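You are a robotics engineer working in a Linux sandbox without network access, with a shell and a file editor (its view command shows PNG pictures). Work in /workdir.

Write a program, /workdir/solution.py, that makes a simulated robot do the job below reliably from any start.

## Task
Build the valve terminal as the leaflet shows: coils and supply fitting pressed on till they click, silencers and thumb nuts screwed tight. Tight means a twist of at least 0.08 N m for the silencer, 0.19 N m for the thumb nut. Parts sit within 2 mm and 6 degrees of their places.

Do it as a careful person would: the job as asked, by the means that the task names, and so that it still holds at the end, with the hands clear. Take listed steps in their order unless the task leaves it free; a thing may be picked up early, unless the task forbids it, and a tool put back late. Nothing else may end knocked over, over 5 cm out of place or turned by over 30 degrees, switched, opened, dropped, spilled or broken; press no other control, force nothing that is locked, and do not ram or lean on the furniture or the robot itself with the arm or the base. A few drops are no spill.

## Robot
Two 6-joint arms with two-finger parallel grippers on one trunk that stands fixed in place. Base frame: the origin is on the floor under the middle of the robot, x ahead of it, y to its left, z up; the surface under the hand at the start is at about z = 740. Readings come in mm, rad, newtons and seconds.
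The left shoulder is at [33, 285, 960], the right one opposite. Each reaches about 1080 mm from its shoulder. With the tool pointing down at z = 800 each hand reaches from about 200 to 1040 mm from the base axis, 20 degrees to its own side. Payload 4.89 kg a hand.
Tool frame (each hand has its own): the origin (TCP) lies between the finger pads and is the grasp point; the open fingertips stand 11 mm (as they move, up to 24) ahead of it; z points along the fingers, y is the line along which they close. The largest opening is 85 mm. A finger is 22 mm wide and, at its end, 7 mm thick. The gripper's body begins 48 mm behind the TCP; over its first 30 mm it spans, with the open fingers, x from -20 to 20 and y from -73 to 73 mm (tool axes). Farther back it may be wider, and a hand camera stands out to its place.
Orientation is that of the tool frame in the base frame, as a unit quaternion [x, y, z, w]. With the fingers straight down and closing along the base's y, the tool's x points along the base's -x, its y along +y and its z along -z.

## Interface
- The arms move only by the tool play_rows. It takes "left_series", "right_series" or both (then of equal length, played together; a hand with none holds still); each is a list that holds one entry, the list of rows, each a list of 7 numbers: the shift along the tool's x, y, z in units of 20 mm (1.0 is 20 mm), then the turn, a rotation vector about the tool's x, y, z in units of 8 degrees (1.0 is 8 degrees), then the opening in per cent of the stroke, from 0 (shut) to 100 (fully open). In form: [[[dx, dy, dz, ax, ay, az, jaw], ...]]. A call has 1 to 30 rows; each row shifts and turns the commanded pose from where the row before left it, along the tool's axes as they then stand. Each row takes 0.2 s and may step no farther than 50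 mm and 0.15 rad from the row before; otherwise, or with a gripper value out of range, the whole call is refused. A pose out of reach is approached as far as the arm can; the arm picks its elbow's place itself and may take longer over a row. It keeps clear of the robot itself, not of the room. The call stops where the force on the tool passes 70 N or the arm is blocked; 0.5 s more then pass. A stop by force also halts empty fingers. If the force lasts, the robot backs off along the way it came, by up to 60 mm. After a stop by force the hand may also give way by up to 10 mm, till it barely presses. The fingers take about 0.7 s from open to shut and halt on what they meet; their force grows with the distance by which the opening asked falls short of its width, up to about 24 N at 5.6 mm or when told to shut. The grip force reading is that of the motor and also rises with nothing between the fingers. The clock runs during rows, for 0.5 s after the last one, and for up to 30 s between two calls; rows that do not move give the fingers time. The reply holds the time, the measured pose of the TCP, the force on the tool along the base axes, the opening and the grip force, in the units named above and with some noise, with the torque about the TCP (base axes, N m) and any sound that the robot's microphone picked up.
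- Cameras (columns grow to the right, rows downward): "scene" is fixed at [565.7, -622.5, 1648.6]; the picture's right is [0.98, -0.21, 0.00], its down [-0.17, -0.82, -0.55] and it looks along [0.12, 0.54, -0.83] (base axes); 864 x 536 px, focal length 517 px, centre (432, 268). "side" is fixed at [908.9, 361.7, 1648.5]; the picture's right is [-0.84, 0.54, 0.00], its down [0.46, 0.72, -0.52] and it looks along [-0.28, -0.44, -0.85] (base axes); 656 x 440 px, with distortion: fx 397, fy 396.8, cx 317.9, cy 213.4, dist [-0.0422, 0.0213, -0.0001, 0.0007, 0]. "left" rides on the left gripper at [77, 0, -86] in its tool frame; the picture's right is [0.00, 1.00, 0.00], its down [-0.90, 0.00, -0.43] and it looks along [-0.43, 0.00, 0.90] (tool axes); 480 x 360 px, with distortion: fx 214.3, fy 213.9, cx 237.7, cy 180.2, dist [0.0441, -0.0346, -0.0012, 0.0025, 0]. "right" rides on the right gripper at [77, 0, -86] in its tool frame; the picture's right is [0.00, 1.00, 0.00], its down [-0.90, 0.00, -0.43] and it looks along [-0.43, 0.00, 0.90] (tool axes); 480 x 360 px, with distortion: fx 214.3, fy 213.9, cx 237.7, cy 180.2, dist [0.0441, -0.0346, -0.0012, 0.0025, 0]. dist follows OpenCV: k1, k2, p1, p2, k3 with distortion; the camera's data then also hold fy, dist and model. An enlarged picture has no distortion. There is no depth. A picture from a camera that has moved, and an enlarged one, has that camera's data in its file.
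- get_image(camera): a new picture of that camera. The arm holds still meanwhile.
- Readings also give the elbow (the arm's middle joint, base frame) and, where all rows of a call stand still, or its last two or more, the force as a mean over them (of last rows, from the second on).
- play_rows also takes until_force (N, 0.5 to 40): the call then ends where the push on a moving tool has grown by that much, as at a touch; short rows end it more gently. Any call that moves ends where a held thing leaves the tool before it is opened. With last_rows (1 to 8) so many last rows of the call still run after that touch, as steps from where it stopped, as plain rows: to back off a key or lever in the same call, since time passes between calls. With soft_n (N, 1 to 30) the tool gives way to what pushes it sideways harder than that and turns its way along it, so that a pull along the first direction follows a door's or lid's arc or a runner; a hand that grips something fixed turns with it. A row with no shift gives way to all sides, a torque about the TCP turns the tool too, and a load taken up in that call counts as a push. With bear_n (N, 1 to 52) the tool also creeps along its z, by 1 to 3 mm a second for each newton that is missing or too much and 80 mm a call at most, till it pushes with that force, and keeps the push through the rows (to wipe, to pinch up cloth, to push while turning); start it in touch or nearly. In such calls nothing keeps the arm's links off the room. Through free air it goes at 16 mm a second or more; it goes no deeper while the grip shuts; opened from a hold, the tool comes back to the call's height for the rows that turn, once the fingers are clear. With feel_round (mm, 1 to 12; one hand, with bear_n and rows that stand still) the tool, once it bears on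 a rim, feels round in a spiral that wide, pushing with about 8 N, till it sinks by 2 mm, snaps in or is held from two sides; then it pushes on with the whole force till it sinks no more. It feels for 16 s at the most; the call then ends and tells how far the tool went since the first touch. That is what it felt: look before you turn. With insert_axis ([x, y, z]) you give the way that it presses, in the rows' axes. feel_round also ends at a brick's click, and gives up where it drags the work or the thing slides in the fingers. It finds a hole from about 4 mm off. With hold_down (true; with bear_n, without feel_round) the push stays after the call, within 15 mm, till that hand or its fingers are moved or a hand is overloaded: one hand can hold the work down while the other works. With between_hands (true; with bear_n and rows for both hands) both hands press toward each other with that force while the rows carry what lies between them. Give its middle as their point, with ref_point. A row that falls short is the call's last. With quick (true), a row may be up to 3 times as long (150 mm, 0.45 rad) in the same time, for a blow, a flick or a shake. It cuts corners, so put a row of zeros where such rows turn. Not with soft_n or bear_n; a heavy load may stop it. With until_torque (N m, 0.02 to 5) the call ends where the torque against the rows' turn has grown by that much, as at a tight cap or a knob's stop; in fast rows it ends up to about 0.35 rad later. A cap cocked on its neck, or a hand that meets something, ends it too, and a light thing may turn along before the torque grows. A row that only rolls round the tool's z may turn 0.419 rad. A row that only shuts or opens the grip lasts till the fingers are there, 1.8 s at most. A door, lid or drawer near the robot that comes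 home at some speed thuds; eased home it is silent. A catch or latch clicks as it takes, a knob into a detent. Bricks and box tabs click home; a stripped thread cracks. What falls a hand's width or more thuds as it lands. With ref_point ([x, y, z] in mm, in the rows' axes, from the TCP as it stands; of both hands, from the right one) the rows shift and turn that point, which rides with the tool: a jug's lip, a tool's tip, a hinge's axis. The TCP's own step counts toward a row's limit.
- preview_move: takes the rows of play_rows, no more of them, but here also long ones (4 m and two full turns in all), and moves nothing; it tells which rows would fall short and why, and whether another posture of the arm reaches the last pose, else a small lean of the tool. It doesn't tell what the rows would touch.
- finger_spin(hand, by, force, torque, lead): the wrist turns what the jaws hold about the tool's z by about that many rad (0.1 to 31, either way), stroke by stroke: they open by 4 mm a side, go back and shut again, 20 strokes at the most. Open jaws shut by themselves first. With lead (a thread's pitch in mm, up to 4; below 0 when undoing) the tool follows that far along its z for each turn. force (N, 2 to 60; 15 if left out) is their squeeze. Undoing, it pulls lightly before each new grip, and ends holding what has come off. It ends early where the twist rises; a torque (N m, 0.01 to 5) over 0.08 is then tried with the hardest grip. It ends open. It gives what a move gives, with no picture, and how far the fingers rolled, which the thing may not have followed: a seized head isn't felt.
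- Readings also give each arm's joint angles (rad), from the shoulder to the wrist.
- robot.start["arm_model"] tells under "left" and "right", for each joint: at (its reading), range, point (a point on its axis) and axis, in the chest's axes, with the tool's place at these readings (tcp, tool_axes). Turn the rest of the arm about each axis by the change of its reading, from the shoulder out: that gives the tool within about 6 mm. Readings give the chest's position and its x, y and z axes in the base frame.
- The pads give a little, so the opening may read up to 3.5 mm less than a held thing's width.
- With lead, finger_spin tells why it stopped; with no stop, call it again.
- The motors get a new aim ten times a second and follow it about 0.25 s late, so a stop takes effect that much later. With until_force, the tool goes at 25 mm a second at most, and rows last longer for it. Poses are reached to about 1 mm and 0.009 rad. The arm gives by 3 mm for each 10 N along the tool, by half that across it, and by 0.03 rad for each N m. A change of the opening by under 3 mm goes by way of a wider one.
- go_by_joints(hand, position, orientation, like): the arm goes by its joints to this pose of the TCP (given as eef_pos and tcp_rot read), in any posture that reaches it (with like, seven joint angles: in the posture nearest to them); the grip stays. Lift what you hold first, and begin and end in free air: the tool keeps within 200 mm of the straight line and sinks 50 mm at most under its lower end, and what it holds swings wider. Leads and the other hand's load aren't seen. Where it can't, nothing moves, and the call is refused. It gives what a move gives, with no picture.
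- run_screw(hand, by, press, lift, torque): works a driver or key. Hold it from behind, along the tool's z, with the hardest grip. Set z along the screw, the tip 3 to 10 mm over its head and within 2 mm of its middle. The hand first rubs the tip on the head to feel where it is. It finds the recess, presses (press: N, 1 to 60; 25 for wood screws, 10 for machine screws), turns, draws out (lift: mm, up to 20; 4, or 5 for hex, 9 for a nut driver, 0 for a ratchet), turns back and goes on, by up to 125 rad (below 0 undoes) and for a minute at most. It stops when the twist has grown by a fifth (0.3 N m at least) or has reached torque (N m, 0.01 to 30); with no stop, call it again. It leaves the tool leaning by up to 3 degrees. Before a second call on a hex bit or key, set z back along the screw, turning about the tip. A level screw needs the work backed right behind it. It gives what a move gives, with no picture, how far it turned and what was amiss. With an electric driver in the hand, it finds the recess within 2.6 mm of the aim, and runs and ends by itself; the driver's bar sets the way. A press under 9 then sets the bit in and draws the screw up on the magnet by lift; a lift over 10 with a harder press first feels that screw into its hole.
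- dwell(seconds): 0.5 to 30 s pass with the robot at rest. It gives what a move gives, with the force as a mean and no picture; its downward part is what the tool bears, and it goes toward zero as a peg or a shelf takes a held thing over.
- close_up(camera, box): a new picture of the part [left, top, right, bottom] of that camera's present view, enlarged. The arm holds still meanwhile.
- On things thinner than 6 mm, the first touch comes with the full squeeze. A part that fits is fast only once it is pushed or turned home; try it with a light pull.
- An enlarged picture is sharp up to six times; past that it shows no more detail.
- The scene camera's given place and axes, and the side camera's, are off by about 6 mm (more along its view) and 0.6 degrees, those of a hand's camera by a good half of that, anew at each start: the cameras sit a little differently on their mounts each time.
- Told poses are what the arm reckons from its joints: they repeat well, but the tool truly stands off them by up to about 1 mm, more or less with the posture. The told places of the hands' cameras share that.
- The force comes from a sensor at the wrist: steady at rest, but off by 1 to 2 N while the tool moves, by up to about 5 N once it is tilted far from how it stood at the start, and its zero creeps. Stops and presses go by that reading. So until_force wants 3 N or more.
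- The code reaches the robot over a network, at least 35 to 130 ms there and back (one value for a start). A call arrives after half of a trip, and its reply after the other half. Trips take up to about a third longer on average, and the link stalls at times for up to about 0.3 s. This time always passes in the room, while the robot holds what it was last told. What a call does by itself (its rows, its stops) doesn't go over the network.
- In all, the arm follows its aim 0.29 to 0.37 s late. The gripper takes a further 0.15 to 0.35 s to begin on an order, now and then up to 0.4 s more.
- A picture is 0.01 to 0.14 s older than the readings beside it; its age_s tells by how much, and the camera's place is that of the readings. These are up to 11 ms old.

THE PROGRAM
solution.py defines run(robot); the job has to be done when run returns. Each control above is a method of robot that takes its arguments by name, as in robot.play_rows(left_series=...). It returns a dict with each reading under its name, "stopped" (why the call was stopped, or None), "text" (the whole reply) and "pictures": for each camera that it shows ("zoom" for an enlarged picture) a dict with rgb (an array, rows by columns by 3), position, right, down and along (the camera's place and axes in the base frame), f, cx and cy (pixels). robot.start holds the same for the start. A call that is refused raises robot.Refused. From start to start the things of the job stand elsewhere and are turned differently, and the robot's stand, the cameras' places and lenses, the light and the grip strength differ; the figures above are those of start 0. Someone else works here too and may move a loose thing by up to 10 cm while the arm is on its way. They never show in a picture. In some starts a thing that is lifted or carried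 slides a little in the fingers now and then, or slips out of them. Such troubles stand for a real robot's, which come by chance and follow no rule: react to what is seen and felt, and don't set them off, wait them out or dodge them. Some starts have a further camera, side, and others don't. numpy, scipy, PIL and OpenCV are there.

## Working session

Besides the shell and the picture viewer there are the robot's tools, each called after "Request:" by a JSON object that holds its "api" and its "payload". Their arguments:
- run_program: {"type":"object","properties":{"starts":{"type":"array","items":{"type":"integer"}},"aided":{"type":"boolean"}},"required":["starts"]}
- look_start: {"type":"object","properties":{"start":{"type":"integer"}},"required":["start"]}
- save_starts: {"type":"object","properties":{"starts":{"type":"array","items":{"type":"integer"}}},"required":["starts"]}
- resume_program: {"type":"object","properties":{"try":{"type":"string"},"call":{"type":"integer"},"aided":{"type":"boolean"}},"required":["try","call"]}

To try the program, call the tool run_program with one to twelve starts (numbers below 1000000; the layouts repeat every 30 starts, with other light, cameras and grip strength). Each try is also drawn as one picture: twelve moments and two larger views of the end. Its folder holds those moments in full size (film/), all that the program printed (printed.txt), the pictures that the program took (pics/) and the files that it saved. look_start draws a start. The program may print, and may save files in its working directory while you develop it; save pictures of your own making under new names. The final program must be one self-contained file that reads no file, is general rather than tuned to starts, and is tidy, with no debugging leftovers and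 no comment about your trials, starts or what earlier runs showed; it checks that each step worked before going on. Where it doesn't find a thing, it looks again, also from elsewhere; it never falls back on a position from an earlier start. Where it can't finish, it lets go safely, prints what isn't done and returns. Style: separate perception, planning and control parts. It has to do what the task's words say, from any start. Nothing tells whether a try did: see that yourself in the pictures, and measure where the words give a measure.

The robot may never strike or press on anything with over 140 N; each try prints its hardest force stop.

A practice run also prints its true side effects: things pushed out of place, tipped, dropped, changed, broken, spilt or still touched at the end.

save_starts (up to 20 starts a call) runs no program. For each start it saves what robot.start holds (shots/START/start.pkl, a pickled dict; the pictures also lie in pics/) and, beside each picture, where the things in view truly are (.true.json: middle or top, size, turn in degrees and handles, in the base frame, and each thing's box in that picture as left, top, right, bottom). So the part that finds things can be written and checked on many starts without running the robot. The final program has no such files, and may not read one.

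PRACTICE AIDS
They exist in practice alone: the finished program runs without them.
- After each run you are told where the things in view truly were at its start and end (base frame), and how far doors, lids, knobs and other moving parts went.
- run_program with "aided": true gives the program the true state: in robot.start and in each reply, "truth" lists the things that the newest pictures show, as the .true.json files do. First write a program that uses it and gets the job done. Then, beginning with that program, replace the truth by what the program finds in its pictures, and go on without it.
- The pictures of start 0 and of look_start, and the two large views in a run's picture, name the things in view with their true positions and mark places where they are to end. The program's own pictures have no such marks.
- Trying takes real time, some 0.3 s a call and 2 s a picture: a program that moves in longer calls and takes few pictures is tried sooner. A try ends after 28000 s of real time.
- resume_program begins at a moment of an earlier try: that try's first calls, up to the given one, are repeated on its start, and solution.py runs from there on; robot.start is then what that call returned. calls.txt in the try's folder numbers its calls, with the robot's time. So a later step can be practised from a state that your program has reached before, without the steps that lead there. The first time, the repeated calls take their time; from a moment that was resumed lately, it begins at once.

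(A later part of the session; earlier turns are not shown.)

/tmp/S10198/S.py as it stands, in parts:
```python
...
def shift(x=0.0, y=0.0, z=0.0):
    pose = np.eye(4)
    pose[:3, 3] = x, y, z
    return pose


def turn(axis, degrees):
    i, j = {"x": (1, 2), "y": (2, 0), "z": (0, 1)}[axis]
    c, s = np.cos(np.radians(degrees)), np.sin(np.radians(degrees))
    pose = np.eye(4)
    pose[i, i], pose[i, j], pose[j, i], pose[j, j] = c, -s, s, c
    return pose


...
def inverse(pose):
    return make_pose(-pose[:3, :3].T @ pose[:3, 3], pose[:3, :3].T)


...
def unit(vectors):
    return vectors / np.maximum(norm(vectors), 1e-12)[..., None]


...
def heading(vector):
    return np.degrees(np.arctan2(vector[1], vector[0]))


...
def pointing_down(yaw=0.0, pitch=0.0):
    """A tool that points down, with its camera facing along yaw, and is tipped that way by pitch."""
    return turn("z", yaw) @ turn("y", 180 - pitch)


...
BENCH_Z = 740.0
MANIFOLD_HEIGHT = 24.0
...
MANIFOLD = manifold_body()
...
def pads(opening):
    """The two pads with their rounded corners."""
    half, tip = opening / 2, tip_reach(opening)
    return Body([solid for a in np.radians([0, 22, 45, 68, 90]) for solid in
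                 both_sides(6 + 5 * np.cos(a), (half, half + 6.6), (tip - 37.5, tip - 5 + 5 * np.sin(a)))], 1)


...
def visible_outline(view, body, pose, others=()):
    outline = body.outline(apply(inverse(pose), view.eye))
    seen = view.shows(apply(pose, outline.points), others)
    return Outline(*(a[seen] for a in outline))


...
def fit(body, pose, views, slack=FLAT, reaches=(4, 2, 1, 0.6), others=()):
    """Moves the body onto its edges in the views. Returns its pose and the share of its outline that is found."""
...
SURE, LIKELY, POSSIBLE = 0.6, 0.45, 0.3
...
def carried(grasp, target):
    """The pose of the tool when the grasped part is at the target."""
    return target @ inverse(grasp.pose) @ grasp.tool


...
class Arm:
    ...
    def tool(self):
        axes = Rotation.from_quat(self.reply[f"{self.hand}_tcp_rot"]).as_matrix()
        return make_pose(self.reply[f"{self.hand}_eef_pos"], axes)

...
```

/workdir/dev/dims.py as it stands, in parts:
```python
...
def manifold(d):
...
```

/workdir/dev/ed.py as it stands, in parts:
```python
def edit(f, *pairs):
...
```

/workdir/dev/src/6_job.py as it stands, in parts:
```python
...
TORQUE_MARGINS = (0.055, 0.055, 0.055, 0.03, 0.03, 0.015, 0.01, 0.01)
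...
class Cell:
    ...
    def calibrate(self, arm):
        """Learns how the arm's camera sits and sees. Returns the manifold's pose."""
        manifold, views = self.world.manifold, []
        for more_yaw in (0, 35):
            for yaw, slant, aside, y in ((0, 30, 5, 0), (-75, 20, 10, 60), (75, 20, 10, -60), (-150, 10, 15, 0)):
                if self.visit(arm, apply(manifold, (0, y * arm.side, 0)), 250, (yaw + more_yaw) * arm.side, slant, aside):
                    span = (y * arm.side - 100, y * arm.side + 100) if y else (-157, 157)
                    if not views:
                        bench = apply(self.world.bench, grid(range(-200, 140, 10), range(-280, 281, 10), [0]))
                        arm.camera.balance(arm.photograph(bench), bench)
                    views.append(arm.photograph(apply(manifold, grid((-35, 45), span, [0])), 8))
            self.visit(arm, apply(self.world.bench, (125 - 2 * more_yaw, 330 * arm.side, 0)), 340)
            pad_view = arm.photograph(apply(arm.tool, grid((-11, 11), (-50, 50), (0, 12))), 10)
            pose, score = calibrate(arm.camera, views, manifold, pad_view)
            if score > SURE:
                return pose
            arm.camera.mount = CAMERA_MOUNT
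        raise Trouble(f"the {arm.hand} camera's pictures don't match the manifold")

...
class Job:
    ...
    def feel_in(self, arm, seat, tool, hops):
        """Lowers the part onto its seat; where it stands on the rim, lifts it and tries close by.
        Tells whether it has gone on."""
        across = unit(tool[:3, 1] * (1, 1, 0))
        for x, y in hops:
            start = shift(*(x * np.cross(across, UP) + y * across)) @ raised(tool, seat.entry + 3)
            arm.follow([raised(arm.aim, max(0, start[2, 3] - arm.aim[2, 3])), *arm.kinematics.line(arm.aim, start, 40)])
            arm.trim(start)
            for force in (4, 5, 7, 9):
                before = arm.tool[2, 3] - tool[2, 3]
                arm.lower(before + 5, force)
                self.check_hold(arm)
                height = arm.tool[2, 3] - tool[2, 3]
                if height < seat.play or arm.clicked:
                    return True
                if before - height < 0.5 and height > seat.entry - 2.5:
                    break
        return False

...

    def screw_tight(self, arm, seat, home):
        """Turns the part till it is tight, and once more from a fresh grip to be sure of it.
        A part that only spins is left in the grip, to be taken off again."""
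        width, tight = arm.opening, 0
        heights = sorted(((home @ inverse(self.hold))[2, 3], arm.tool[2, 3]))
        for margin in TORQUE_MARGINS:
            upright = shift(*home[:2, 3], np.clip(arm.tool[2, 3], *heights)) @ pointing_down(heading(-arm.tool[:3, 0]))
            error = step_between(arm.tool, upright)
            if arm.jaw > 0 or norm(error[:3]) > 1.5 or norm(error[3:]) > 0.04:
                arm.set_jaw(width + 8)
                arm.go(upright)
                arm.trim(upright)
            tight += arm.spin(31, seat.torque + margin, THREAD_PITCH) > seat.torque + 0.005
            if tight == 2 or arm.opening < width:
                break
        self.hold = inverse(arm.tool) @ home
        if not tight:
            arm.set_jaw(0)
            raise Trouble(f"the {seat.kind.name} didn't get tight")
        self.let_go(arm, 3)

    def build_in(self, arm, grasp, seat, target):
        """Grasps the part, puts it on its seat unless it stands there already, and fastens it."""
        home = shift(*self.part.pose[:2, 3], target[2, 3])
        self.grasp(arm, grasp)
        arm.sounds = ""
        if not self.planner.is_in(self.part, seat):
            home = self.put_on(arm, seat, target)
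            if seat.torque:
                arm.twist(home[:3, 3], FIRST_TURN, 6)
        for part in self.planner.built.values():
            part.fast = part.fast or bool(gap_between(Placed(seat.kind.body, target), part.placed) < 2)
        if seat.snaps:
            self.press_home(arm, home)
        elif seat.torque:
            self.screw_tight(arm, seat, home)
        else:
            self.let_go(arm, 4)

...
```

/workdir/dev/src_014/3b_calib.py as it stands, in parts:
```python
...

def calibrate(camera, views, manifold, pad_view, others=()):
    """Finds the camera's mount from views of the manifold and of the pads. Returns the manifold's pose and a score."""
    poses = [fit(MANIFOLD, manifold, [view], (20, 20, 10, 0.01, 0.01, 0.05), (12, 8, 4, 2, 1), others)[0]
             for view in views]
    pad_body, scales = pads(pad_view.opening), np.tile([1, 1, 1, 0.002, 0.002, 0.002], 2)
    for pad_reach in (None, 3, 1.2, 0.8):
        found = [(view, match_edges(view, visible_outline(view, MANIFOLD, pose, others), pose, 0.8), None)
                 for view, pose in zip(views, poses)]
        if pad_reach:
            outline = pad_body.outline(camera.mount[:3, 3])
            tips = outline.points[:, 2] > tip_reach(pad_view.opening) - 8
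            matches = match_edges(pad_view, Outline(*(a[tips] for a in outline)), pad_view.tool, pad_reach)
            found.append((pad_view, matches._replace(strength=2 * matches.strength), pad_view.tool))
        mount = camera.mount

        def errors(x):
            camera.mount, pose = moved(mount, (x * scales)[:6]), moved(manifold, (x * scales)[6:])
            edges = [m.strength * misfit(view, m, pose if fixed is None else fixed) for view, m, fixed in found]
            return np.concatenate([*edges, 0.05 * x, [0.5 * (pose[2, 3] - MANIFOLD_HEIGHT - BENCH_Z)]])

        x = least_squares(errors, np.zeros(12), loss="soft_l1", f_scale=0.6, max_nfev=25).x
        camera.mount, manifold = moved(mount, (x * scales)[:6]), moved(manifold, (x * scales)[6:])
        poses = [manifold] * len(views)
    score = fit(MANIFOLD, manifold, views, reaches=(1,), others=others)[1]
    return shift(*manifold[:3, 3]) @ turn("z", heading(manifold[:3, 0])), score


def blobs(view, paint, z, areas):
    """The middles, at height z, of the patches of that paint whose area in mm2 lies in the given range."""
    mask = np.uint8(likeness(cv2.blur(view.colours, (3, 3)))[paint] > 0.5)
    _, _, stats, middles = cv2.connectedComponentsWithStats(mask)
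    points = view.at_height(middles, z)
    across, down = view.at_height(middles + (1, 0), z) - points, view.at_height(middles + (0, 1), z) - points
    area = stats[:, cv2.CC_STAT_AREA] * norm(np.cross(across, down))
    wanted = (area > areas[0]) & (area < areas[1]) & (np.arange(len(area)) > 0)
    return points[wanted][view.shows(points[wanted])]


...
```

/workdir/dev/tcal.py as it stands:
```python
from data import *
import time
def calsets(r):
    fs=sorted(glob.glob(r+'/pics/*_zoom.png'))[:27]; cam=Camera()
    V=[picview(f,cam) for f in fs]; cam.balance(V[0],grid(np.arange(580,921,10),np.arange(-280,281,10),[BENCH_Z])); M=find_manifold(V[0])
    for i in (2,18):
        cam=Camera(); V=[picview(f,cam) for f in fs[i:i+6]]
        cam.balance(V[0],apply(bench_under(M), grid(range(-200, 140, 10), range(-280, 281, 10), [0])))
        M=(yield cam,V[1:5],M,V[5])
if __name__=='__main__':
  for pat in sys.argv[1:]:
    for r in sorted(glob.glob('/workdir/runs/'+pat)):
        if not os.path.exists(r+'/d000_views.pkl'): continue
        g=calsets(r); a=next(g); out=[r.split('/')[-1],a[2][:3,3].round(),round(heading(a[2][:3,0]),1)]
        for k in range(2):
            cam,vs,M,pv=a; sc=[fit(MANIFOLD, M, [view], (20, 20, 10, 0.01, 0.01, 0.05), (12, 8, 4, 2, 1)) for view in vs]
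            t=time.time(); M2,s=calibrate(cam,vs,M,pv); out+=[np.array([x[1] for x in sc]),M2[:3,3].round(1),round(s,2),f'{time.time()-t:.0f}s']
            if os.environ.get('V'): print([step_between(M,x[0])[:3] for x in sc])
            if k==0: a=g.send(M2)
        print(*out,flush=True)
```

```bash
cd /workdir/dev; cat src/5_control.py; sed -n 286,312p src/6_job.py; sed -n '/^def fit(/,$p' src/3a_fit.py
```

```text
# ======================================================================
# CONTROL
# ======================================================================

class Trouble(Exception):
    """A step didn't work as planned."""


class Lost(Exception):
    """The job can't be finished."""


class Arm:
    """One arm with its gripper and its camera."""

    def __init__(self, robot, hand):
        self.robot, self.hand, self.reply = robot, hand, robot.start
        self.kinematics, self.camera = Kinematics(robot.start, hand), Camera()
        self.lens = robot.start["pictures"][hand]
        self.aim, self.jaw, self.sounds = self.tool, FULL_OPENING, ""
        self.side = np.sign(self.kinematics.base[1])
        self.home = shift(450, 520 * self.side, 1050) @ pointing_down()

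    @property
    def tool(self):
        axes = Rotation.from_quat(self.reply[f"{self.hand}_tcp_rot"]).as_matrix()
        return make_pose(self.reply[f"{self.hand}_eef_pos"], axes)

    @property
    def opening(self):
        return self.reply[f"{self.hand}_gripper_width"]

    @property
    def holding(self):
        return self.jaw == 0 and self.opening > 2.5

    @property
    def held_back(self):
        return "force" in (self.reply["stopped"] or "")

    @property
    def clicked(self):
        return "snap" in self.sounds or "click" in self.sounds

    def note(self, reply):
        self.reply = reply
        self.sounds += "".join(line for line in reply["text"].splitlines() if line.startswith("heard"))

    def rows(self, poses):
        """The rows that take the aim through these poses."""
        rows, at = [], self.aim
        for pose in poses:
            step = step_between(at, pose)
            count = int(max(norm(step[:3]) / 48, norm(step[3:]) / 0.145)) + 1
            for _ in range(count):
                local = step.reshape(2, 3) @ at[:3, :3] / count
                rows.append([*(local[0] / 20).tolist(), *(np.degrees(local[1]) / 8).tolist(),
                             float(100 * self.jaw / FULL_OPENING)])
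                at = moved(at, step / count)
        return rows

    def play(self, poses, **options):
        """Moves the aim through the poses. Returns why the move was stopped, or None."""
        rows = self.rows(poses)
        for first in range(0, len(rows), 30):
            self.note(self.robot.play_rows(**{f"{self.hand}_series": [rows[first:first + 30]]}, **options))
            if self.reply["stopped"]:
                self.aim = self.tool
                return self.reply["stopped"]
        self.aim = poses[-1]
        return None

    def follow(self, poses, **options):
        """Moves through free air and comes to rest."""
        stopped = self.play([*poses, poses[-1]], **options)
        self.aim = self.tool
        error = step_between(self.tool, poses[-1])
        if stopped or norm(error[:3]) > 8 or norm(error[3:]) > 0.06:
            raise Trouble(f"the {self.hand} hand didn't get to its place ({stopped or 'it fell short'})")

    def go(self, pose, stride=40.0, **options):
        self.follow([self.kinematics.pulled_in(p) for p in self.kinematics.line(self.aim, pose, stride)], **options)

    def trim(self, pose):
        """Takes out what a move has left of the way to the pose."""
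        for _ in range(3):
            error = step_between(self.tool, pose)
            if np.abs(error[:3]).max() < 0.6 and np.abs(error[3:]).max() < 0.006:
                break
            self.aim = self.tool
            self.play([pose, pose])
        self.aim = self.tool

    def lift(self, height, **options):
        steps = [step for step in (4, 12, 25, 45, 70, 100) if step < height - 5] + [height]
        self.follow([self.kinematics.pulled_in(raised(self.aim, step)) for step in steps], **options)

    def lower(self, depth, force, stride=1.5):
        """Goes straight down by that much, or till the push has grown by that force. Tells whether it has."""
        steps = np.linspace(0, depth, int(abs(depth) / stride) + 2)[1:]
        return bool(self.play([raised(self.aim, -step) for step in steps], until_force=force))

    def twist(self, pivot, degrees, force):
        """Turns clockwise about the vertical through the pivot, as far as the wrist goes, while bearing down."""
        poses = (shift(*pivot) @ turn("z", -angle) @ shift(*-pivot) @ self.aim for angle in range(0, degrees, 8))
        self.play([self.aim, *itertools.takewhile(lambda pose: self.kinematics.spare(pose) > 0, poses)], bear_n=force)
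        self.aim = self.tool

    def set_jaw(self, opening):
        self.jaw = float(np.clip(opening, 0, FULL_OPENING))
        self.play([self.aim])

    def spin(self, angle, torque, pitch):
        """Screws in what is between the fingers. Returns the twist that stopped it, or 0."""
        self.note(self.robot.finger_spin(hand=self.hand, by=angle, force=20, torque=torque, lead=pitch))
        self.aim, self.jaw = self.tool, self.opening
        reason = self.reply["stopped"] or ""
        slipped = re.search(r"at about (\d+\.?\d*) N m", reason)
        return torque if "rose to the torque" in reason else float(slipped[1]) if slipped else 0.0

    def photograph(self, points, margin=0.0):
        """An enlarged picture of the points and so many mm around them."""
        local = apply(inverse(self.tool @ self.camera.mount), points)
        depth = np.maximum(local[:, 2:], 20)
        pixels = local[:, :2] / depth * self.lens["f"] + (self.lens["cx"], self.lens["cy"])
        size, border = np.array(self.lens["rgb"].shape[1::-1]), margin * self.lens["f"] / depth
        low, high = np.clip((pixels - border).min(0), 0, size), np.clip((pixels + border).max(0), 0, size)
        half = size * max(1 / 6, *((high - low) / size)) / 2
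        middle = np.clip((low + high) / 2, half, size - half)
        corners = [int(round(value)) for value in (*(middle - half), *(middle + half))]
        picture = self.robot.close_up(camera=self.hand, box=corners)["pictures"]["zoom"]
        return View(picture, self.tool, self.opening, self.camera)


    def aside(self, part):
        return self.relay(part, self.last_seat(part.kind), least_way=60)

    def obstacles(self, part):
        """The loose parts that keep the fingers from this one."""
        def free(without):
            return reachable_grasps(part, self.world.relief(part, *without), self.arms, rough=True)

        neighbours = sorted(self.loose(), key=lambda other: norm(other.middle - part.middle))[1:5]
        for count in range(4):
            groups = list(filter(free, itertools.combinations(neighbours, count)))
            if groups:
                return itertools.chain(*groups)
        return []

    def choose(self, seat):
        """The part to move next for this seat, and a function that plans its transfer."""
        def urgency(part):
            x, y, _ = apply(inverse(self.world.manifold), part.middle)
            transfer = self.direct(part, seat)
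            return not (-45 < x < 70 and abs(y) < 165), transfer.cost if transfer else np.inf

        parts = sorted((part for part in self.loose() if part.kind is seat.kind), key=urgency)
        if not parts:
            raise Lost(f"a {seat.kind.name} is nowhere to be seen")
        for part in parts:
            if self.onward(part, seat):
def fit(body, pose, views, slack=FLAT, reaches=(4, 2, 1, 0.6), others=()):
    """Moves the body onto its edges in the views. Returns its pose and the share of its outline that is found."""
    start, stiffness, score = pose, np.diag(1 / np.square(slack)), 0.0
    for reach in reaches:
        outlines = [(view, visible_outline(view, body, pose, others)) for view in views]
        found = [(view, match_edges(view, o, pose, reach)) for view, o in outlines if len(o.points) >= 10]
        if not found:
            return start, 0.0
        for narrowing in (0.6, 0.4, 0.25, 0.25):
            matrix, vector = stiffness.copy(), stiffness @ step_between(pose, start)
            for view, matches in found:
                camera, points = view.pose, apply(pose, matches.points)
                local = apply(inverse(camera), points)
                slope = np.c_[matches.normals, -np.sum(matches.normals * local[:, :2], 1) / local[:, 2]]
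                slope = (slope * view.f / local[:, 2:]) @ camera[:3, :3].T
                jacobian = np.c_[slope, np.cross(points - pose[:3, 3], slope)]
                errors = misfit(view, matches, pose)
                weights = matches.strength / (1 + (errors / max(0.8, narrowing * reach * matches.scale)) ** 2) ** 2
                weights *= min(1, 60 / len(errors)) / (0.3 + 0.04 * matches.scale) ** 2
                matrix += jacobian.T @ (jacobian * weights[:, None])
                vector -= jacobian.T @ (errors * weights)
            pose = moved(pose, np.linalg.solve(matrix, vector))
        hits = [on_edge(view, matches, pose) for view, matches in found]
        score = float(np.average(np.concatenate(hits), weights=np.concatenate([m.weight for _, m in found])))
    return pose, score
```

```bash
cd /workdir/dev; cat src/2b_models.py; cat src/4b_plan.py
```

```text
# The manifold's frame: the origin lies on its bright face, amid the four stations; x points to the rear,
# y toward station 1. Each part's frame: the origin lies in its underside, on its bore or between its holes.

BENCH_Z = 740.0
MANIFOLD_HEIGHT = 24.0
STATIONS = (57, 19, -19, -57)
SUPPLY_PORT = (-16, 137)
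EXHAUST_PORTS = ((28, 137), (28, -137))
STUDS = ((-2, 100), (-2, -100))
BLOCK_TOP, POST_TOP, STUD_TOP, PIN_TOP = 6.0, 34.8, 53.2, 10.0
VALVE_X, STEM_X, STEM_FOOT, STEM_TOP = -0.7, 41.5, 14.0, 41.0


def ring(x, y, outer, inner, z):
    return [cylinder(x, y, outer, on_top(z), METAL), cylinder(x, y, inner, on_top(z, 2), BLACK)]


def pin(x, y, radius, z, paint):
    shoulder = z[1] - 0.45 * radius
    return [cylinder(x, y, radius, (z[0], shoulder), paint), cylinder(x, y, 0.67 * radius, (shoulder, z[1]), paint)]


def manifold_body():
    solids = [box((-33.9, 45.6), 82, (-24, 0), METAL), *ring(*SUPPLY_PORT, 7.55, 5, 6.2)]
    for ends, port, stud in zip(((82, 157), (-157, -82)), EXHAUST_PORTS, STUDS):
        solids += [*bevelled(box((-34, 45.8), ends, (-24, 5.8), BLACK), 1), *ring(*port, 7.55, 5, 6.2),
                   cylinder(*stud, 7, (5.8, POST_TOP), VAGUE), *pin(*stud, 2.95, (POST_TOP, STUD_TOP), METAL)]
    for y in STATIONS:
        solids += [cylinder(x, y, 2.6, on_top(0), BLACK) for x in (-10, 0, 10)]
        solids += [cylinder(x, y, 1.9, (0, 9.5), DIM) for x in (-21, 21)]
        solids.append(box((-44, -33.9), (y - 13, y + 13), (-19, -6), VAGUE))
    return Body(solids, 3)


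def valve_body(paint):
    return Body([box(29, 9.85, (0, 30), paint), box((29, 64.9), 9.85, (0, 13.85), paint),
                 *bevelled(box((-34, -28), 9.4, (0, 28.5), BLACK), 0.7),
                 *pin(STEM_X, 0, 3.92, (13.85, STEM_TOP), METAL),
                 cylinder(19, 0, 3, on_top(30.35), WHITE), box((-25.5, -14.5), 8, on_top(30.3), WHITE)])


MANIFOLD = manifold_body()
PLATE = Body([box(29, 10, (0, 4.95), GREEN), *(cylinder(x, 0, 4.55, on_top(5), DIM) for x in (-10, 0, 10)),
              *(cylinder(x, 0, 2.28, on_top(4.95), DIM) for x in (-21, 21))], 1.5)
COIL = Body([*bevelled(box((-10, 13.8), 9.9, (0, 28), BLACK), 1), *bevelled(box((13, 21.8), 7, (7, 22.8), METAL), 0.4),
             *ring(0, 0, 7.04, 4.2, 28.5)], 1.5)
BAR = Body([box(7.9, 111.9, (0, 5.95), METAL), *(cylinder(0, y, 3.8, on_top(5.95), DIM) for y in (-100, 100))],
           1.5, per_edge=18)
NUT = Body([cylinder(0, 0, 6.5, (0, 4), METAL), cylinder(0, 0, 12.1, (4, 14), METAL),
            cylinder(0, 0, 3.3, on_top(14.1), DIM), cylinder(0, 0, 3.3, (-0.02, 0.1), DIM)], 1.5)
SILENCER = Body([cylinder(0, 0, 4.6, (0, 7.8), BLACK), cylinder(0, 0, 8.2, (7.8, 13), BLACK),
                 cylinder(0, 0, 8, (13, 41), SHADED), cylinder(0, 0, 7.6, (41, 42.1), CREAM),
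                 cylinder(0, 0, 6, (42.1, 42.9), CREAM)], 1.5)
FITTING = Body([cylinder(0, 0, 4.4, (0, 7), METAL), cylinder(0, 0, 6.95, (7, 21.1), METAL),
                cylinder(0, 0, 7.1, (21.1, 26), BLUE), cylinder(0, 0, 2.9, on_top(26), DIM)], 1.5)

# A rest is a way of lying on the bench: a turn, a height above the bench, and after how many degrees about
# the vertical it looks the same (0 for a round thing). A kind's first rest is the way up that it is built in.
# In a slanted rest the part is propped up; without the prop it falls into its first rest.
# A grip closes along an axis in the part's frame; the fingertips reach bite mm below its middle.
# A part counts as found where the share "sure" of its outline shows.
Rest = namedtuple("Rest", "turn height period", defaults=(0.0, 360))
Grip = namedtuple("Grip", "middle axis width bite")
Kind = namedtuple("Kind", "name body paint sure rests grips")

X, Y, Z = np.eye(3)
RACK_HEIGHT = 11.0
UPRIGHT = np.eye(4)
ROUND_RESTS = (Rest(UPRIGHT, 0, 0), Rest(turn("y", 90)), Rest(turn("y", 180), 0, 0))
BOX_RESTS = tuple(Rest(turn("x", roll)) for roll in (0, 90, -90))
FLAT_RESTS = (Rest(UPRIGHT, 0, 180), Rest(UPRIGHT, RACK_HEIGHT, 180))

SUPPLY_FITTING = Kind("supply fitting", FITTING, BLUE, 0.58, ROUND_RESTS,
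                      (Grip((0, 0, 18), Y, 14, 6), Grip((0, 0, 13), Z, 26, 5)))
SILENCERS = Kind("silencer", SILENCER, CREAM, 0.52, ROUND_RESTS,
                 (Grip((0, 0, 30), Y, 16, 7), Grip((0, 0, 17), Y, 16, 6), Grip((0, 0, 21.5), Z, 43, 5)))
SEAL_PLATES = Kind("seal plate", PLATE, GREEN, 0.65,
                   (*FLAT_RESTS, Rest(turn("y", 19)), Rest(turn("x", 42)), Rest(turn("x", 90))),
                   (Grip((0, 0, 2.5), X, 58, 1.7), *(Grip((x, 0, 2.5), Y, 20, 1.7) for x in (0, -12, 12)),
                    Grip((0, 5, 2.5), Z, 5, 3)))
VALVES = {paint: Kind(f"{name} valve", valve_body(paint), paint, sure, BOX_RESTS,
                      (*(Grip((x, 0, 24), Y, 20, 6) for x in (4, -10, 16)), Grip((5.7, 0, 27), X, 79, 5),
                       *(Grip((x, 0, 15), Z, 30, 5) for x in (4, -12))))
          for name, paint, sure in (("blue", BLUE, 0.6), ("red", RED, 0.6), ("gold", GOLD, 0.53))}
COILS = Kind("coil", COIL, BLACK, 0.62, (*BOX_RESTS, *(Rest(turn("y", pitch)) for pitch in (-90, 90, 180))),
             (Grip((1, 0, 21), Y, 20, 6), Grip((6, 0, 18), X, 32, 5), Grip((2, 0, 14), Z, 28, 5),
              *(Grip((6, -1.5 * side, 16), unit(X + 0.6 * side * Y), 35, 6) for side in (-1, 1))))
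CLAMP_BAR = Kind("clamp bar", BAR, METAL, 0.65,
                 (*FLAT_RESTS, Rest(turn("x", 3.7)), Rest(turn("y", 54)), Rest(turn("y", 90), 0, 180)),
                 (*(Grip((0, y, 3), X, 16, 2.2) for y in (0, -20, 20, -40, 40)),
                  *(Grip((-4, y, 3), Z, 6, 3) for y in (0, -30, 30))))
THUMB_NUTS = Kind("thumb nut", NUT, METAL, 0.58, ROUND_RESTS, (Grip((0, 0, 9), Y, 24.5, 4), Grip((0, 0, 7), Z, 14, 2)))


def resting(body, rest, yaw=0.0, point=(0, 0, 0)):
    """The pose of a body at rest with its middle over the point."""
    pose = turn("z", yaw) @ rest.turn
    x, y, _ = point - apply(pose, body.middle)
    return shift(x, y, BENCH_Z + rest.height - apply(pose, body.skin)[:, 2].min()) @ pose


def variants(kind, pose):
    """The poses in which the part looks just the same."""
    period = kind.rests[0].period
    if period == 0 and 20 < tilt(pose) < 160:
        return [pose @ turn("z", heading(-pose[2, :3]))]
    return [pose @ turn("z", spin) for spin in range(0, 360, period or 15)]


# What else belongs to the workbench, in the manifold's frame but with z = 0 on the bench.
WORK_AREA = Body([box((-225, 330), 470, (-10, 110), VAGUE)])
RACKS = Body([box((-143, -108), (180, 370), (0, RACK_HEIGHT), METAL),
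              box((-154, -124), (-346, -190), (0, RACK_HEIGHT), METAL),
              *(box((-153, -113), (y - 12, y + 12), (0, RACK_HEIGHT), METAL) for y in (-70, 70)),
              box((-3, 15), 174, (0, 10), METAL)])
MARKINGS = Body([box((-235, 500), y, (-1, 0), VAGUE) for y in ((-369, -358), (-382, -379), (423, 437))] +
                [box((x - 1, x + 1), (-552, -380), (-1, 0), VAGUE) for x in (-184, 146)] +
                [box((-260, -228), 600, (-1, 0), VAGUE)])
NEXT_STATION = Body([*(cylinder(x, y, 22, (0, 28), VAGUE) for x in (21, 101) for y in (-426, -506)),
                     *(cylinder(x, y, 11, (0, 25), VAGUE) for x in (-139, -59) for y in (-426, -506)),
                     box((-200, 120), (-900, -580), (0, 110), VAGUE)])

# The leaflet's frame: the origin lies amid its lower edge, x runs up the sheet. Two of its panels show
# the valves of stations 1 to 4 in full colour.
LEAFLET_LEAN = turn("y", -60)
LEAFLET = Body([box((0, 305), 213.5, (-2, 0), WHITE),
                *(box((30, 58), y, on_top(0), BLACK) for y in ((-191, -165), (-106.5, -80)))], 8)
LEAFLET_FOOT = Body([box((x, 195), 213.5, (-1, 1.5 * x), VAGUE) for x in range(0, 31, 6)], 8)
LEAFLET_VALVES = (((138, 149), (135, 140), (132, 131), (129, 122)),
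                  ((47.5, -115.3), (47.5, -128.7), (47.5, -142), (47.5, -155.5)))
NEXT_LEAFLET = shift(200, -675) @ LEAFLET_LEAN


def tip_reach(opening):
    """How far the fingertips stand ahead of the TCP; they swing on links 57.5 mm long."""
    return np.sqrt(57.5 ** 2 - (opening / 2 - 5.7) ** 2) - 32.8


def both_sides(x, y, z):
    return [box(x, y, z, BLACK), box(x, (-y[1], -y[0]), z, BLACK)]


@lru_cache(maxsize=64)
def pads(opening):
    """The two pads with their rounded corners."""
    half, tip = opening / 2, tip_reach(opening)
    return Body([solid for a in np.radians([0, 22, 45, 68, 90]) for solid in
                 both_sides(6 + 5 * np.cos(a), (half, half + 6.6), (tip - 37.5, tip - 5 + 5 * np.sin(a)))], 1)


@lru_cache(maxsize=256)
def fingers(opening):
    """Pads, fingers, links and palm in the tool's frame."""
    half, tip = opening / 2, tip_reach(opening)
    return Body([*both_sides(11, (half, half + 7.5), (tip - 37.5, tip)),
                 *both_sides(8, (half + 7, half + 15), (tip - 42, tip - 6)),
                 *both_sides(18, (half, half + 23), (tip - 58, tip - 38)),
                 *both_sides(15, (half + 22, half + 35), (tip - 58, tip - 43)),
                 *both_sides(20, (half * 0.6, half * 0.7 + 44), (tip - 75, tip - 58)),
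                 box(20, 72, (-95, -48), BLACK)])


FULL_OPENING = 85.0

# The rest of the hand: the palm, the camera on its bracket, the socket opposite and the wrist.
HAND = Body([box(20, 72, (-95, -48), VAGUE), box((20, 98), 26, (-124, -82), VAGUE),
             box((-55, -20), 16, (-124, -86), VAGUE), cylinder(0, 0, 45, (-240, -80), VAGUE)], 12)


class Relief:
    """How high things stand over each square mm round the manifold."""

    SIZE = np.array([850, 1400])

    def __init__(self, bench, things, ground=None):
        self.corner = bench[:2, 3] - (350, 700)
        self.maps = {0: np.full(self.SIZE, BENCH_Z, np.float32) if ground is None else ground.maps[0].copy()}
        for body, pose in things:
            for solid in body.solids:
                self.add(Body([solid]), pose)

    def add(self, body, pose):
        corners = apply(pose, body.corners)[:, :2] - self.corner
        low, high = (np.int32(np.clip(bound, 0, self.SIZE)) for bound in (corners.min(0), corners.max(0) + 1))
        points = grid(*(np.arange(a, b) + 0.5 + c for a, b, c in zip(low, high, self.corner)), [BENCH_Z])
        eye = apply(pose, body.middle) + 1e5 * UP
        rays = unit(points - eye)
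        tops = eye[2] + rays[:, 2] * body.cast(apply(inverse(pose), eye), rays @ pose[:3, :3])[0]
        window = self.maps[0][low[0]:high[0], low[1]:high[1]]
        window[:] = np.maximum(window, tops.reshape(window.shape))

    def headroom(self, points, margin):
        """How far the points stay above everything within margin mm of them."""
        if margin not in self.maps:
            self.maps[margin] = cv2.dilate(self.maps[0], disc(margin) if margin < 10 else np.ones((2 * margin + 1,) * 2))
        i, j = np.clip(points[:, :2] - self.corner, 0, self.SIZE - 1).astype(int).T
        return np.min(points[:, 2] - self.maps[margin][i, j])

    def clears(self, tool, opening, margin, above=-1.5):
        """Whether the fingers and the hand keep off everything."""
        return (self.headroom(apply(tool, finger_points(round(opening))), margin) > above and
                self.headroom(apply(tool, HAND.skin), max(margin, 10)) > max(above, 4))

    def free_spots(self, bench):
        """Places on this workstation's bare bench, each with how far it is to the next thing."""
        room = cv2.distanceTransform(np.uint8(self.maps[0] < BENCH_Z + 1), cv2.DIST_L2, 3)
        points = apply(bench, grid(np.arange(-185, 150, 12), np.arange(-330, 380, 12), [0]))
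        return points, room[tuple(np.int32(points[:, :2] - self.corner).T)]


class World:
    """What is known to be on the bench."""

    def __init__(self, manifold, leaflet):
        self.manifold, self.leaflet, self.bench, self.parts = manifold, leaflet, bench_under(manifold), []
        self.fixed = [Placed(MANIFOLD, manifold), *(Placed(body, self.bench) for body in (RACKS, MARKINGS, NEXT_STATION))]
        for pose in (leaflet, self.bench @ NEXT_LEAFLET):
            self.fixed += [Placed(LEAFLET, pose), Placed(LEAFLET_FOOT, pose @ inverse(LEAFLET_LEAN))]
        self.ground = Relief(self.bench, self.fixed)

    def take_in(self, seen):
        """Takes a sighting for the nearest part of its kind that isn't known."""
        missing = [part for part in self.parts if part.kind is seen.kind and not part.known]
        min(missing, key=lambda part: norm(part.middle - seen.middle)).update(seen)

    def placed_parts(self, *but):
        return [part.placed for part in self.parts if part.known and part not in but]

    def things(self, *but):
        return self.fixed + self.placed_parts(*but)

    def relief(self, *but):
        return Relief(self.bench, self.placed_parts(*but), self.ground)


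@lru_cache(maxsize=None)
def finger_points(opening):
    points = fingers(opening).skin
    return points[points[:, 2] > -47]


def reaches(kinematics, relief, tool, spare=0.0):
    """Whether the arm gets there with its wrist joints well clear of everything."""
    posture = kinematics.posture(tool)
    joints = np.array([posture.wrist, posture.wrist - kinematics.wrist_length * posture.forward, posture.forearm_end])
    own_side = tool[1, 3] * np.sign(kinematics.base[1]) > -250
    return own_side and kinematics.spare(tool) > spare and relief.headroom(joints, 50) > 65


def route(kinematics, relief, start, end, opening, load):
    """Poses that lead up from start and across, with room to spare, to over end. load: points that ride along."""
    points = np.concatenate([finger_points(round(opening))[::3], load])

    def roomy(tool):
        return (apply(tool, points)[:, 2].min() > BENCH_Z + 46 and relief.headroom(apply(tool, points), 16) > 10 and
                relief.headroom(apply(tool, HAND.skin), 16) > 10 and reaches(kinematics, relief, tool, -2))

    for height in min(start[2, 3], end[2, 3]) + np.arange(0, 400, 12):
        over_start, over_end = (raised(pose, max(0, height - pose[2, 3])) for pose in (start, end))
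        if all(roomy(kinematics.pulled_in(pose)) for pose in [over_start, *kinematics.line(over_start, over_end, 20)]):
            legs = [kinematics.line(start, over_start, 25), [over_start], kinematics.line(over_start, over_end, 40)]
            return [kinematics.pulled_in(pose) for leg in legs for pose in leg]
    return None


def viewpoint(kinematics, relief, target, distance, yaw, slant, aside=14):
    """A pose of the tool from which its camera sees the target past the fingers, as near as can be to that
    yaw and that slant from the vertical; aside is the angle between the tool and the line of sight."""
    choices = itertools.product(range(-120, 121, 15), range(0, 43, 6), (0, 8))
    for more_yaw, more_slant, less_aside in sorted(choices, key=lambda c: abs(c[0]) / 3 + c[1] + 0.7 * c[2]):
        tool = pointing_down(yaw + more_yaw, slant + more_slant - aside + less_aside)
        sight = (tool @ turn("y", less_aside - aside))[:3, 2]
        tool[:3, 3] = target - distance * sight - tool[:3, :3] @ CAMERA_MOUNT[:3, 3]
        if reaches(kinematics, relief, tool, 3) and relief.clears(tool, FULL_OPENING, 16, 30):
            return tool
    return None


# pose: the part's once the fingers are shut, with the turn about its axis that the grasp is for.
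# exact: the pads come down flat on the part; otherwise they turn it as they shut.
Grasp = namedtuple("Grasp", "pose tool width opening exact cost")
Transfer = namedtuple("Transfer", "arm grasp target final cost")


def tools_for(grip, pose, rough):
    """Poses of the tool for that grip, with their costs; rough ones are off its middle or shallow."""
    axis = pose[:3, :3] @ grip.axis
    along = unit(np.cross(axis, pose[:3, 2] if tilt(pose) < 30 else UP))
    frame = make_pose(apply(pose, grip.middle), np.c_[along, axis, np.cross(along, axis)])
    offsets, bites = ((0, -6, 6), {grip.bite, min(grip.bite, 2.2)}) if rough else ((0,), (grip.bite,))
    for side, pitch, offset, bite in itertools.product((0, 180), range(-60, 61, 10), offsets, bites):
        pad_depth = 5 + 6 * (abs(np.sin(np.radians(pitch))) + np.cos(np.radians(pitch)))
        tool = frame @ shift(offset, 0, pad_depth - bite) @ pointing_down(side, pitch)
        if tilt(tool) > 118:
            cost = 0.4 * (180 - tilt(tool)) + 3 * abs(offset) + 5 * (grip.bite - bite)
            yield tool @ shift(0, 0, 11 - tip_reach(grip.width)), cost


def ways_to_shut(grip, pose, rough):
    """The part's poses once the fingers are shut, each with the mm of extra opening that it takes:
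    for fingers that lean with the part, and for level ones."""
    axis = pose[:3, :3] @ grip.axis
    if abs(axis[2]) < 0.5 and (rough or grip.axis.max() == 1):
        yield pose, 0.0
    if rough and 0.15 < abs(axis[2]) < 0.8:
        yield swing(axis, axis * (1, 1, 0), apply(pose, grip.middle)) @ pose, 8 * abs(axis[2])


def grasps(kind, pose, relief, rough):
    """All grasps of a part at that pose for which the fingers have room."""
    for variant, (rank, grip) in itertools.product(variants(kind, pose), enumerate(kind.grips)):
        for held, extra in ways_to_shut(grip, variant, rough):
            exact = not extra and grip.axis.max() == 1
            for tool, cost in tools_for(grip, held, rough):
                for crowding, (gap, margin) in enumerate(((7, 5), (5, 3), (3.5, 2), (2.5, 1))):
                    opening = min(FULL_OPENING, grip.width + extra + 2 * gap)
                    if relief.clears(tool, opening, margin) and relief.clears(tool, grip.width, margin):
                        cost += 4 * rank + 3 * crowding ** 2 + 20 * (not exact)
                        yield Grasp(held, tool, grip.width, opening, exact, cost)
                        break


def carried(grasp, target):
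    """The pose of the tool when the grasped part is at the target."""
    return target @ inverse(grasp.pose) @ grasp.tool


def strain(kinematics, tool):
    """A cost for a stretched arm and a wrist that is rolled far."""
    return 6 * ramp(kinematics.spare(tool), 50, 0) + abs(kinematics.posture(tool).roll) / 60


def reachable_grasps(part, relief, arms, rough=False):
    """(cost, arm, grasp), best first; a grasp near to where the hand is now comes a little cheaper."""
    options = []
    for grasp, arm in itertools.product(grasps(part.kind, part.pose, relief, rough), arms):
        if reaches(arm.kinematics, relief, grasp.tool) and arm.kinematics.spare(raised(grasp.tool, 25)) > 0:
            way = norm(grasp.tool[:2, 3] - arm.aim[:2, 3]) / 150 + norm(grasp.tool[:3, 0] - arm.aim[:3, 0]) * 2
            options.append((grasp.cost + strain(arm.kinematics, grasp.tool) + way, arm, grasp))
    return sorted(options, key=lambda option: option[0])


def plan_direct(part, goal, relief, arms, most_lean):
    """The best transfer that takes the part straight to its goal, or None."""
    best = None
    for cost, arm, grasp in reachable_grasps(part, relief, arms):
        lean = angle_between(grasp.tool[:3, 2], -grasp.pose[:3, 2])
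        if lean > most_lean or (best and cost > best.cost):
            continue
        for target in variants(part.kind, goal):
            tool = carried(grasp, target)
            total = cost + strain(arm.kinematics, tool) + 0.3 * lean
            if best and total > best.cost or not reaches(arm.kinematics, relief, raised(tool, 45)):
                continue
            for crowding, margin in enumerate((5, 3, 1)):
                if all(relief.clears(tool, grasp.width + gap, margin) for gap in (0, 3)):
                    if not best or total + 2 * crowding < best.cost:
                        best = Transfer(arm, grasp, target, True, total + 2 * crowding)
                    break
    return best


def relay_spots(part, goal, relief, arms, bench):
    """Free spots that the arm nearer to the goal reaches with ease, best first, each with a cost."""
    builder = min((arm.kinematics for arm in arms), key=lambda kinematics: norm(kinematics.base - goal[:3, 3]))
    points, room = relief.free_spots(bench)
    spare = np.array([builder.spare(shift(*point) @ raised(pointing_down(), 80)) for point in points])
    usable = (room > 24) & (spare > 0) & (points[:, 1] * np.sign(builder.base[1]) > -220)
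    points, room = points[usable], room[usable]
    costs = 40 * ramp(room, 55, 24) + (norm(points - part.middle) + norm(points - goal[:3, 3])) / 60
    spots = []
    for index in np.argsort(costs):
        if all(norm(points[index] - spot) > 35 for spot, _ in spots):
            spots.append((points[index], costs[index]))
    return spots


def leads_to(grasp, target):
    """Whether the hand stays above the bench when it puts the part down like that."""
    tool = carried(grasp, target)
    return tilt(tool) > 118 and apply(tool, finger_points(round(grasp.width + 6)))[:, 2].min() > BENCH_Z - 1.5


def can_be_raised(part, relief, arms):
    """Whether a hand can turn the part into a rest that is nearer to upright."""
    targets = [resting(part.kind.body, rest) for rest in part.kind.rests if tilt(rest.turn) < tilt(part.pose) - 30]
    return any(leads_to(grasp, target) and reaches(arm.kinematics, relief, raised(grasp.tool, 25), 30)
               for _, arm, grasp in reachable_grasps(part, relief, arms, rough=True) for target in targets)


def plan_relay(part, spots, relief, arms, is_handy):
    """A transfer to one of the spots: upright and handy if that can be done, else in a rest from which the next
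    transfer can raise the part, else just as it hangs. None if there is none."""
    kind, body = part.kind, part.kind.body
    options = reachable_grasps(part, relief, arms, rough=True)
    rests = sorted((rest for rest in kind.rests if not rest.height), key=lambda rest: tilt(rest.turn))
    as_it_hangs = [Rest(make_pose((0, 0, 0), grasp.pose[:3, :3])) for _, _, grasp in options[:1]]
    for number, rest in enumerate(rests + as_it_hangs):
        turns = [resting(body, rest, yaw) for yaw in range(0, 360, 30)]

        @lru_cache(maxsize=None)
        def suits(spot_number, turn_number):
            there = Part(kind, shift(*spots[spot_number][0][:2]) @ turns[turn_number])
            if relief.headroom(apply(there.pose, body.skin), 10) < -0.5:
                return False
            if number == 0:
                return bool(is_handy(there))
            return number == len(rests) or tilt(rest.turn) < 80 or can_be_raised(there, relief, arms)

        fitting = itertools.islice((option for option in options if leads_to(option[2], turns[0])), 40)
        for (cost, arm, grasp), (spot_number, (spot, _)) in sorted(
                itertools.product(fitting, enumerate(spots)), key=lambda option: option[0][0] + option[1][1][1]):
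            targets = [shift(*spot[:2]) @ pose for pose in turns]
            for turn_number in np.argsort([strain(arm.kinematics, carried(grasp, target)) for target in targets]):
                tool = carried(grasp, targets[turn_number])
                if (reaches(arm.kinematics, relief, tool, 20) and relief.clears(tool, grasp.width + 6, 5) and
                        suits(spot_number, turn_number)):
                    return Transfer(arm, grasp, targets[turn_number], False, cost)
    return None


def can_slide(part, way, things):
    """Whether the part can be shifted by the vector way without running into the things."""
    steps = [Placed(part.kind.body, shift(*share * way) @ part.pose) for share in np.linspace(0, 1, 8)]
    gaps = np.array([[gap_between(step, thing) for thing in things] for step in steps])
    return bool((gaps > np.minimum(gaps[0], 0) - 1.5).all())


def tools_on_top(part, bench):
    """Poses, best first, in which the shut fingertips rest on the part."""
    skin = apply(part.pose, part.kind.body.skin)
    top = make_pose((*part.middle[:2], skin[norm((skin - part.middle)[:, :2]) < 10, 2].max()), bench[:3, :3])
    leans, offsets = (sorted(grid(values, values), key=norm) for values in (range(-24, 25, 12), (-5, 0, 5)))
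    for (pitch, roll), offset, yaw in itertools.product(leans, offsets, (0, 90, -90)):
        pose = top @ shift(*offset) @ turn("y", pitch) @ turn("x", roll) @ pointing_down(yaw)
        yield pose @ shift(0, 0, -tip_reach(0))


def plan_drag(part, world, arms):
    """A transfer in which shut fingertips drag the part to where it can be grasped, or None."""
    relief = world.relief(part)
    for length, angle in itertools.product((30, 50, 75), (0, 90, 180, 270, 45, 135, 225, 315)):
        direction = (world.bench @ turn("z", angle))[:3, 0]
        target = shift(*length * direction) @ part.pose
        if not (can_slide(part, length * direction, world.things(part)) and
                reachable_grasps(Part(part.kind, shift(*-5 * direction) @ target), relief, arms)):
            continue
        for tool, arm in itertools.product(tools_on_top(part, world.bench), arms):
            way = (shift(*step * direction) @ tool for step in range(0, length + 1, 5))
            if all(relief.clears(pose, 0, 2) and reaches(arm.kinematics, relief, pose) for pose in way):
                return Transfer(arm, Grasp(part.pose, tool, 0, 0, False, 0), target, False, 0)
    return None


def plan_set_down(part, hold, arm, spots, relief):
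    """Where to put a part that is held but can't be built in: upright if that can be done, else as it hangs."""
    axes = make_pose((0, 0, 0), part.pose[:3, :3])
    for way_up, (spot, _), yaw in itertools.product((swing(axes[:3, 2], UP) @ axes, axes), spots,
                                                    (0, 30, -30, 60, -60, 90, -90)):
        target = resting(part.kind.body, Rest(way_up), yaw, spot)
        tool = target @ inverse(hold)
        if (reaches(arm.kinematics, relief, tool, 20) and relief.clears(raised(tool, 2), arm.opening + 8, 5) and
                relief.headroom(apply(target, part.kind.body.skin), 10) > -0.5):
            return target
    return None
```

```bash
cd /workdir/dev; cp -r src src_022; cat > e.py <<'EOF'
from ed import edit
edit('3b_calib.py',
(('def calibrate(camera', '    pad_body, scales'), '''def sight_manifold(view, manifold):
    """The pose near that one in which the manifold fits a single view best, with its score."""
    best = (manifold, 0.0)
    for x, y in ((0, 0), (8, 0), (-8, 0), (0, 10), (0, -10), (16, 0), (-16, 0)):
        if best[1] < 0.8:
            found = fit(MANIFOLD, manifold @ shift(x, y), [view], (20, 20, 10, 0.01, 0.01, 0.05), (12, 8, 4, 2, 1))
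            best = max(best, found, key=lambda result: result[1])
    return best


def calibrate(camera, views, manifold, pad_view):
    """Finds the camera's mount from views of the manifold and of the pads.
    Returns the manifold's pose, or None if the views don't agree."""
    sightings = [(view, *sight_manifold(view, manifold)) for view in views]
    good = [sighting for sighting in sightings if sighting[2] > max(SURE, *(score - 0.15 for *_, score in sightings))]
    if len(good) < 3:
        return None
    views, poses, scores = zip(*good)
'''),
('visible_outline(view, MANIFOLD, pose, others), pose, 0.8)', 'visible_outline(view, MANIFOLD, pose, ()), pose, 0.8)'),
(('    score = fit(MANIFOLD, manifold, views, reaches=(1,), others', '\n\ndef blobs'), '''    score = fit(MANIFOLD, manifold, views, reaches=(1,))[1]
    if score < np.mean(scores) - 0.06 or abs(manifold[2, 3] - MANIFOLD_HEIGHT - BENCH_Z) > 3.5:
        return None
    return shift(*manifold[:3, 3]) @ turn("z", heading(manifold[:3, 0]))
'''))
edit('6_job.py',
('''            pose, score = calibrate(arm.camera, views, manifold, pad_view)
            if score > SURE:
                return pose
''', '''            pose = calibrate(arm.camera, views, manifold, pad_view)
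            if pose is not None:
                return pose
'''),
('for more_yaw in (0, 35):', 'for more_yaw in (0, 35, 18):'),
('''        across = unit(tool[:3, 1] * (1, 1, 0))
        for x, y in hops:
''', '''        across, rims = unit(tool[:3, 1] * (1, 1, 0)), []
        for x, y in hops:
            slid_down = np.clip(min(rims, default=0) - seat.entry - 0.7, 0, 1.5)
'''),
('if height < seat.play or arm.clicked:', 'if height < seat.play + slid_down or arm.clicked:'),
('''                    break
        return False
''', '''                    rims.append(height)
                    break
        return False
'''),
('''    def screw_tight(self, arm, seat, home):
        """Turns the part till it is tight, and once more from a fresh grip to be sure of it.
        A part that only spins is left in the grip, to be taken off again."""
        width, tight = arm.opening, 0
        heights = sorted(((home @ inverse(self.hold))[2, 3], arm.tool[2, 3]))
        for margin in TORQUE_MARGINS:
            upright = shift(*home[:2, 3], np.clip(arm.tool[2, 3], *heights)) @ pointing_down(heading(-arm.tool[:3, 0]))
''', '''    def screw_tight(self, arm, seat, home, grip_height):
        """Turns the part till it is tight, and once more from a fresh grip to be sure of it.
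        A part that only spins is left in the grip, to be taken off again."""
        width, tight = arm.opening, 0
        for margin in TORQUE_MARGINS:
            height = np.clip(arm.tool[2, 3], grip_height + 1, grip_height + 3)
            upright = shift(*home[:2, 3], height) @ pointing_down(heading(-arm.tool[:3, 0]))
'''),
('self.screw_tight(arm, seat, home)', 'self.screw_tight(arm, seat, home, carried(grasp, target)[2, 3])'))
EOF
python e.py; sed -i 's/M2,s=calibrate(cam,vs,M,pv); out+=\[np.array(\[x\[1\] for x in sc\]),M2\[:3,3\].round(1),round(s,2),/M2=calibrate(cam,vs,M,pv); out+=[np.array([x[1] for x in sc]),"NONE" if M2 is None else M2[:3,3].round(1),round(fit(MANIFOLD,M if M2 is None else M2,vs,reaches=(1,))[1],2),/; s/a=g.send(M2)/a=g.send(M if M2 is None else M2)/' tcal.py; grep -n "calibrate" log.py hooks.py; export OMP_NUM_THREADS=1 OPENBLAS_NUM_THREADS=1; (timeout 500 python -u tcal.py '022_*' > a.txt 2>&1 &  timeout 500 python -u tcal.py '020_*' > b.txt 2>&1; wait); cat a.txt b.txt
```

```text
hooks.py:55:_wrap(Cell, 'calibrate', lambda r, c, cell, arm: log('calibrated', arm.hand, r[:3, 3], sb(CAMERA_MOUNT, arm.camera.mount), _last['fit'][2][1]))
022_start60 [ 726. -110.  756.] -0.3 [0.9  0.88 0.9  0.88] [ 722.2 -106.   763.2] 0.89 2s [0.91 0.9  0.91 0.87] [ 721.9 -105.6  763.5] 0.9 2s
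022_start61 [720. -52. 765.] -0.1 [0.87 0.88 0.87 0.84] [721.5 -55.7 763.2] 0.86 2s [0.87 0.83 0.88 0.79] [721.7 -55.3 763.1] 0.85 3s
022_start62 [720.  97. 766.] 0.6 [0.9  0.91 0.86 0.88] [721.7  93.9 763.6] 0.89 2s [0.89 0.89 0.9  0.86] [721.9  94.4 763.6] 0.88 2s
022_start64 [722.  -4. 769.] -0.3 [0.88 0.87 0.89 0.87] [721.5  -4.7 763.4] 0.88 2s [0.9  0.9  0.89 0.86] [721.8  -4.4 762.9] 0.89 2s
022_start67 [ 622. -106.  760.] 0.1 [0.89 0.89 0.89 0.87] [ 621.1 -104.7  762.8] 0.88 2s [0.89 0.89 0.91 0.86] [ 621.3 -104.2  762.6] 0.89 2s
022_start71 [669.  97. 757.] -0.2 [0.87 0.88 0.89 0.86] [672.   95.9 763.7] 0.87 2s [0.87 0.86 0.85 0.84] [672.3  95.  762.9] 0.86 2s
022_start74 [828.  -9. 758.] -0.5 [0.87 0.86 0.86 0.87] [822.   -4.3 763.9] 0.86 2s [0.89 0.89 0.9  0.87] [821.3  -4.7 763.3] 0.89 2s
022_start79 [818.  43. 768.] 0.0 [0.87 0.9  0.92 0.47] [821.6  43.7 763.3] 0.88 2s [0.86 0.88 0.85 0.87] [822.4  45.7 763. ] 0.86 2s
022_start80 [722.  -2. 763.] -0.2 [0.88 0.9  0.9  0.89] [723.   -4.8 763.8] 0.89 1s [0.89 0.89 0.89 0.86] [722.5  -4.8 764.2] 0.88 1s
022_start83 [821.  93. 767.] -0.2 [0.9  0.89 0.92 0.9 ] [822.4  93.4 763.5] 0.9 1s [0.89 0.86 0.84 0.85] [822.3  93.7 763.6] 0.87 2s
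022_start85 [621.  -7. 757.] 0.2 [0.88 0.9  0.9  0.86] [621.6  -4.2 763.2] 0.88 2s [0.88 0.9  0.9  0.87] [623.3  -4.6 763.5] 0.88 2s
022_start89 [820.  -3. 761.] -0.2 [0.89 0.9  0.85 0.88] [820.8  -5.2 763.3] 0.88 2s [0.88 0.88 0.88 0.85] [821.2  -4.8 763.1] 0.87 2s
020_start13 [770.  -7. 768.] -0.3 [0.89 0.88 0.89 0.85] [771.9  -5.3 763.6] 0.88 2s [0.89 0.9  0.9  0.87] [771.7  -4.9 763.2] 0.89 2s
020_start15 [ 770. -102.  764.] -0.2 [0.88 0.89 0.9  0.86] [ 771.7 -104.6  763.1] 0.88 2s [0.89 0.89 0.9  0.84] [ 771.7 -104.7  763. ] 0.88 2s
020_start16 [779.  44. 765.] 0.0 [0.88 0.89 0.86 0.87] [773.5  44.6 763.7] 0.87 2s [0.89 0.89 0.89 0.87] [772.6  45.2 763.8] 0.88 2s
020_start17 [768.  91. 767.] 0.2 [0.88 0.9  0.92 0.86] [772.1  93.8 762.9] 0.89 2s [0.89 0.9  0.89 0.88] [773.   94.6 764.6] 0.89 1s
020_start21 [667.  -7. 765.] 0.1 [0.9  0.9  0.9  0.45] [672.4  -5.6 763.5] 0.9 2s [0.89 0.88 0.89 0.84] [671.3  -5.2 763.1] 0.87 2s
020_start22 [719. -52. 763.] 0.3 [0.86 0.86 0.84 0.81] [722.1 -56.1 763.1] 0.85 2s [0.88 0.89 0.89 0.87] [721.5 -55.3 762.6] 0.88 2s
020_start24 [719. -53. 766.] 0.0 [0.88 0.91 0.9  0.86] [721.8 -55.9 763.3] 0.89 2s [0.89 0.9  0.91 0.88] [721.7 -56.  763.5] 0.89 2s
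020_start25 [624.  -4. 761.] 0.1 [0.88 0.9  0.9  0.87] [621.4  -5.  763.4] 0.88 2s [0.88 0.88 0.9  0.85] [621.3  -4.2 762.6] 0.87 2s
020_start28 [818.  98. 762.] 0.0 [0.88 0.9  0.92 0.9 ] [821.2  95.1 762.2] 0.9 2s [0.89 0.89 0.88 0.88] [821.4  94.6 763.3] 0.89 1s
020_start3 [ 771. -109.  764.] -0.5 [0.88 0.84 0.84 0.79] [ 772.9 -104.8  762.8] 0.85 2s [0.9  0.9  0.92 0.88] [ 773.1 -104.9  763.6] 0.9 1s
020_start5 [728.  -6. 762.] 0.5 [0.89 0.9  0.9  0.87] [722.9  -5.3 763.4] 0.9 2s [0.87 0.86 0.88 0.84] [722.5  -5.9 764.4] 0.86 2s
```

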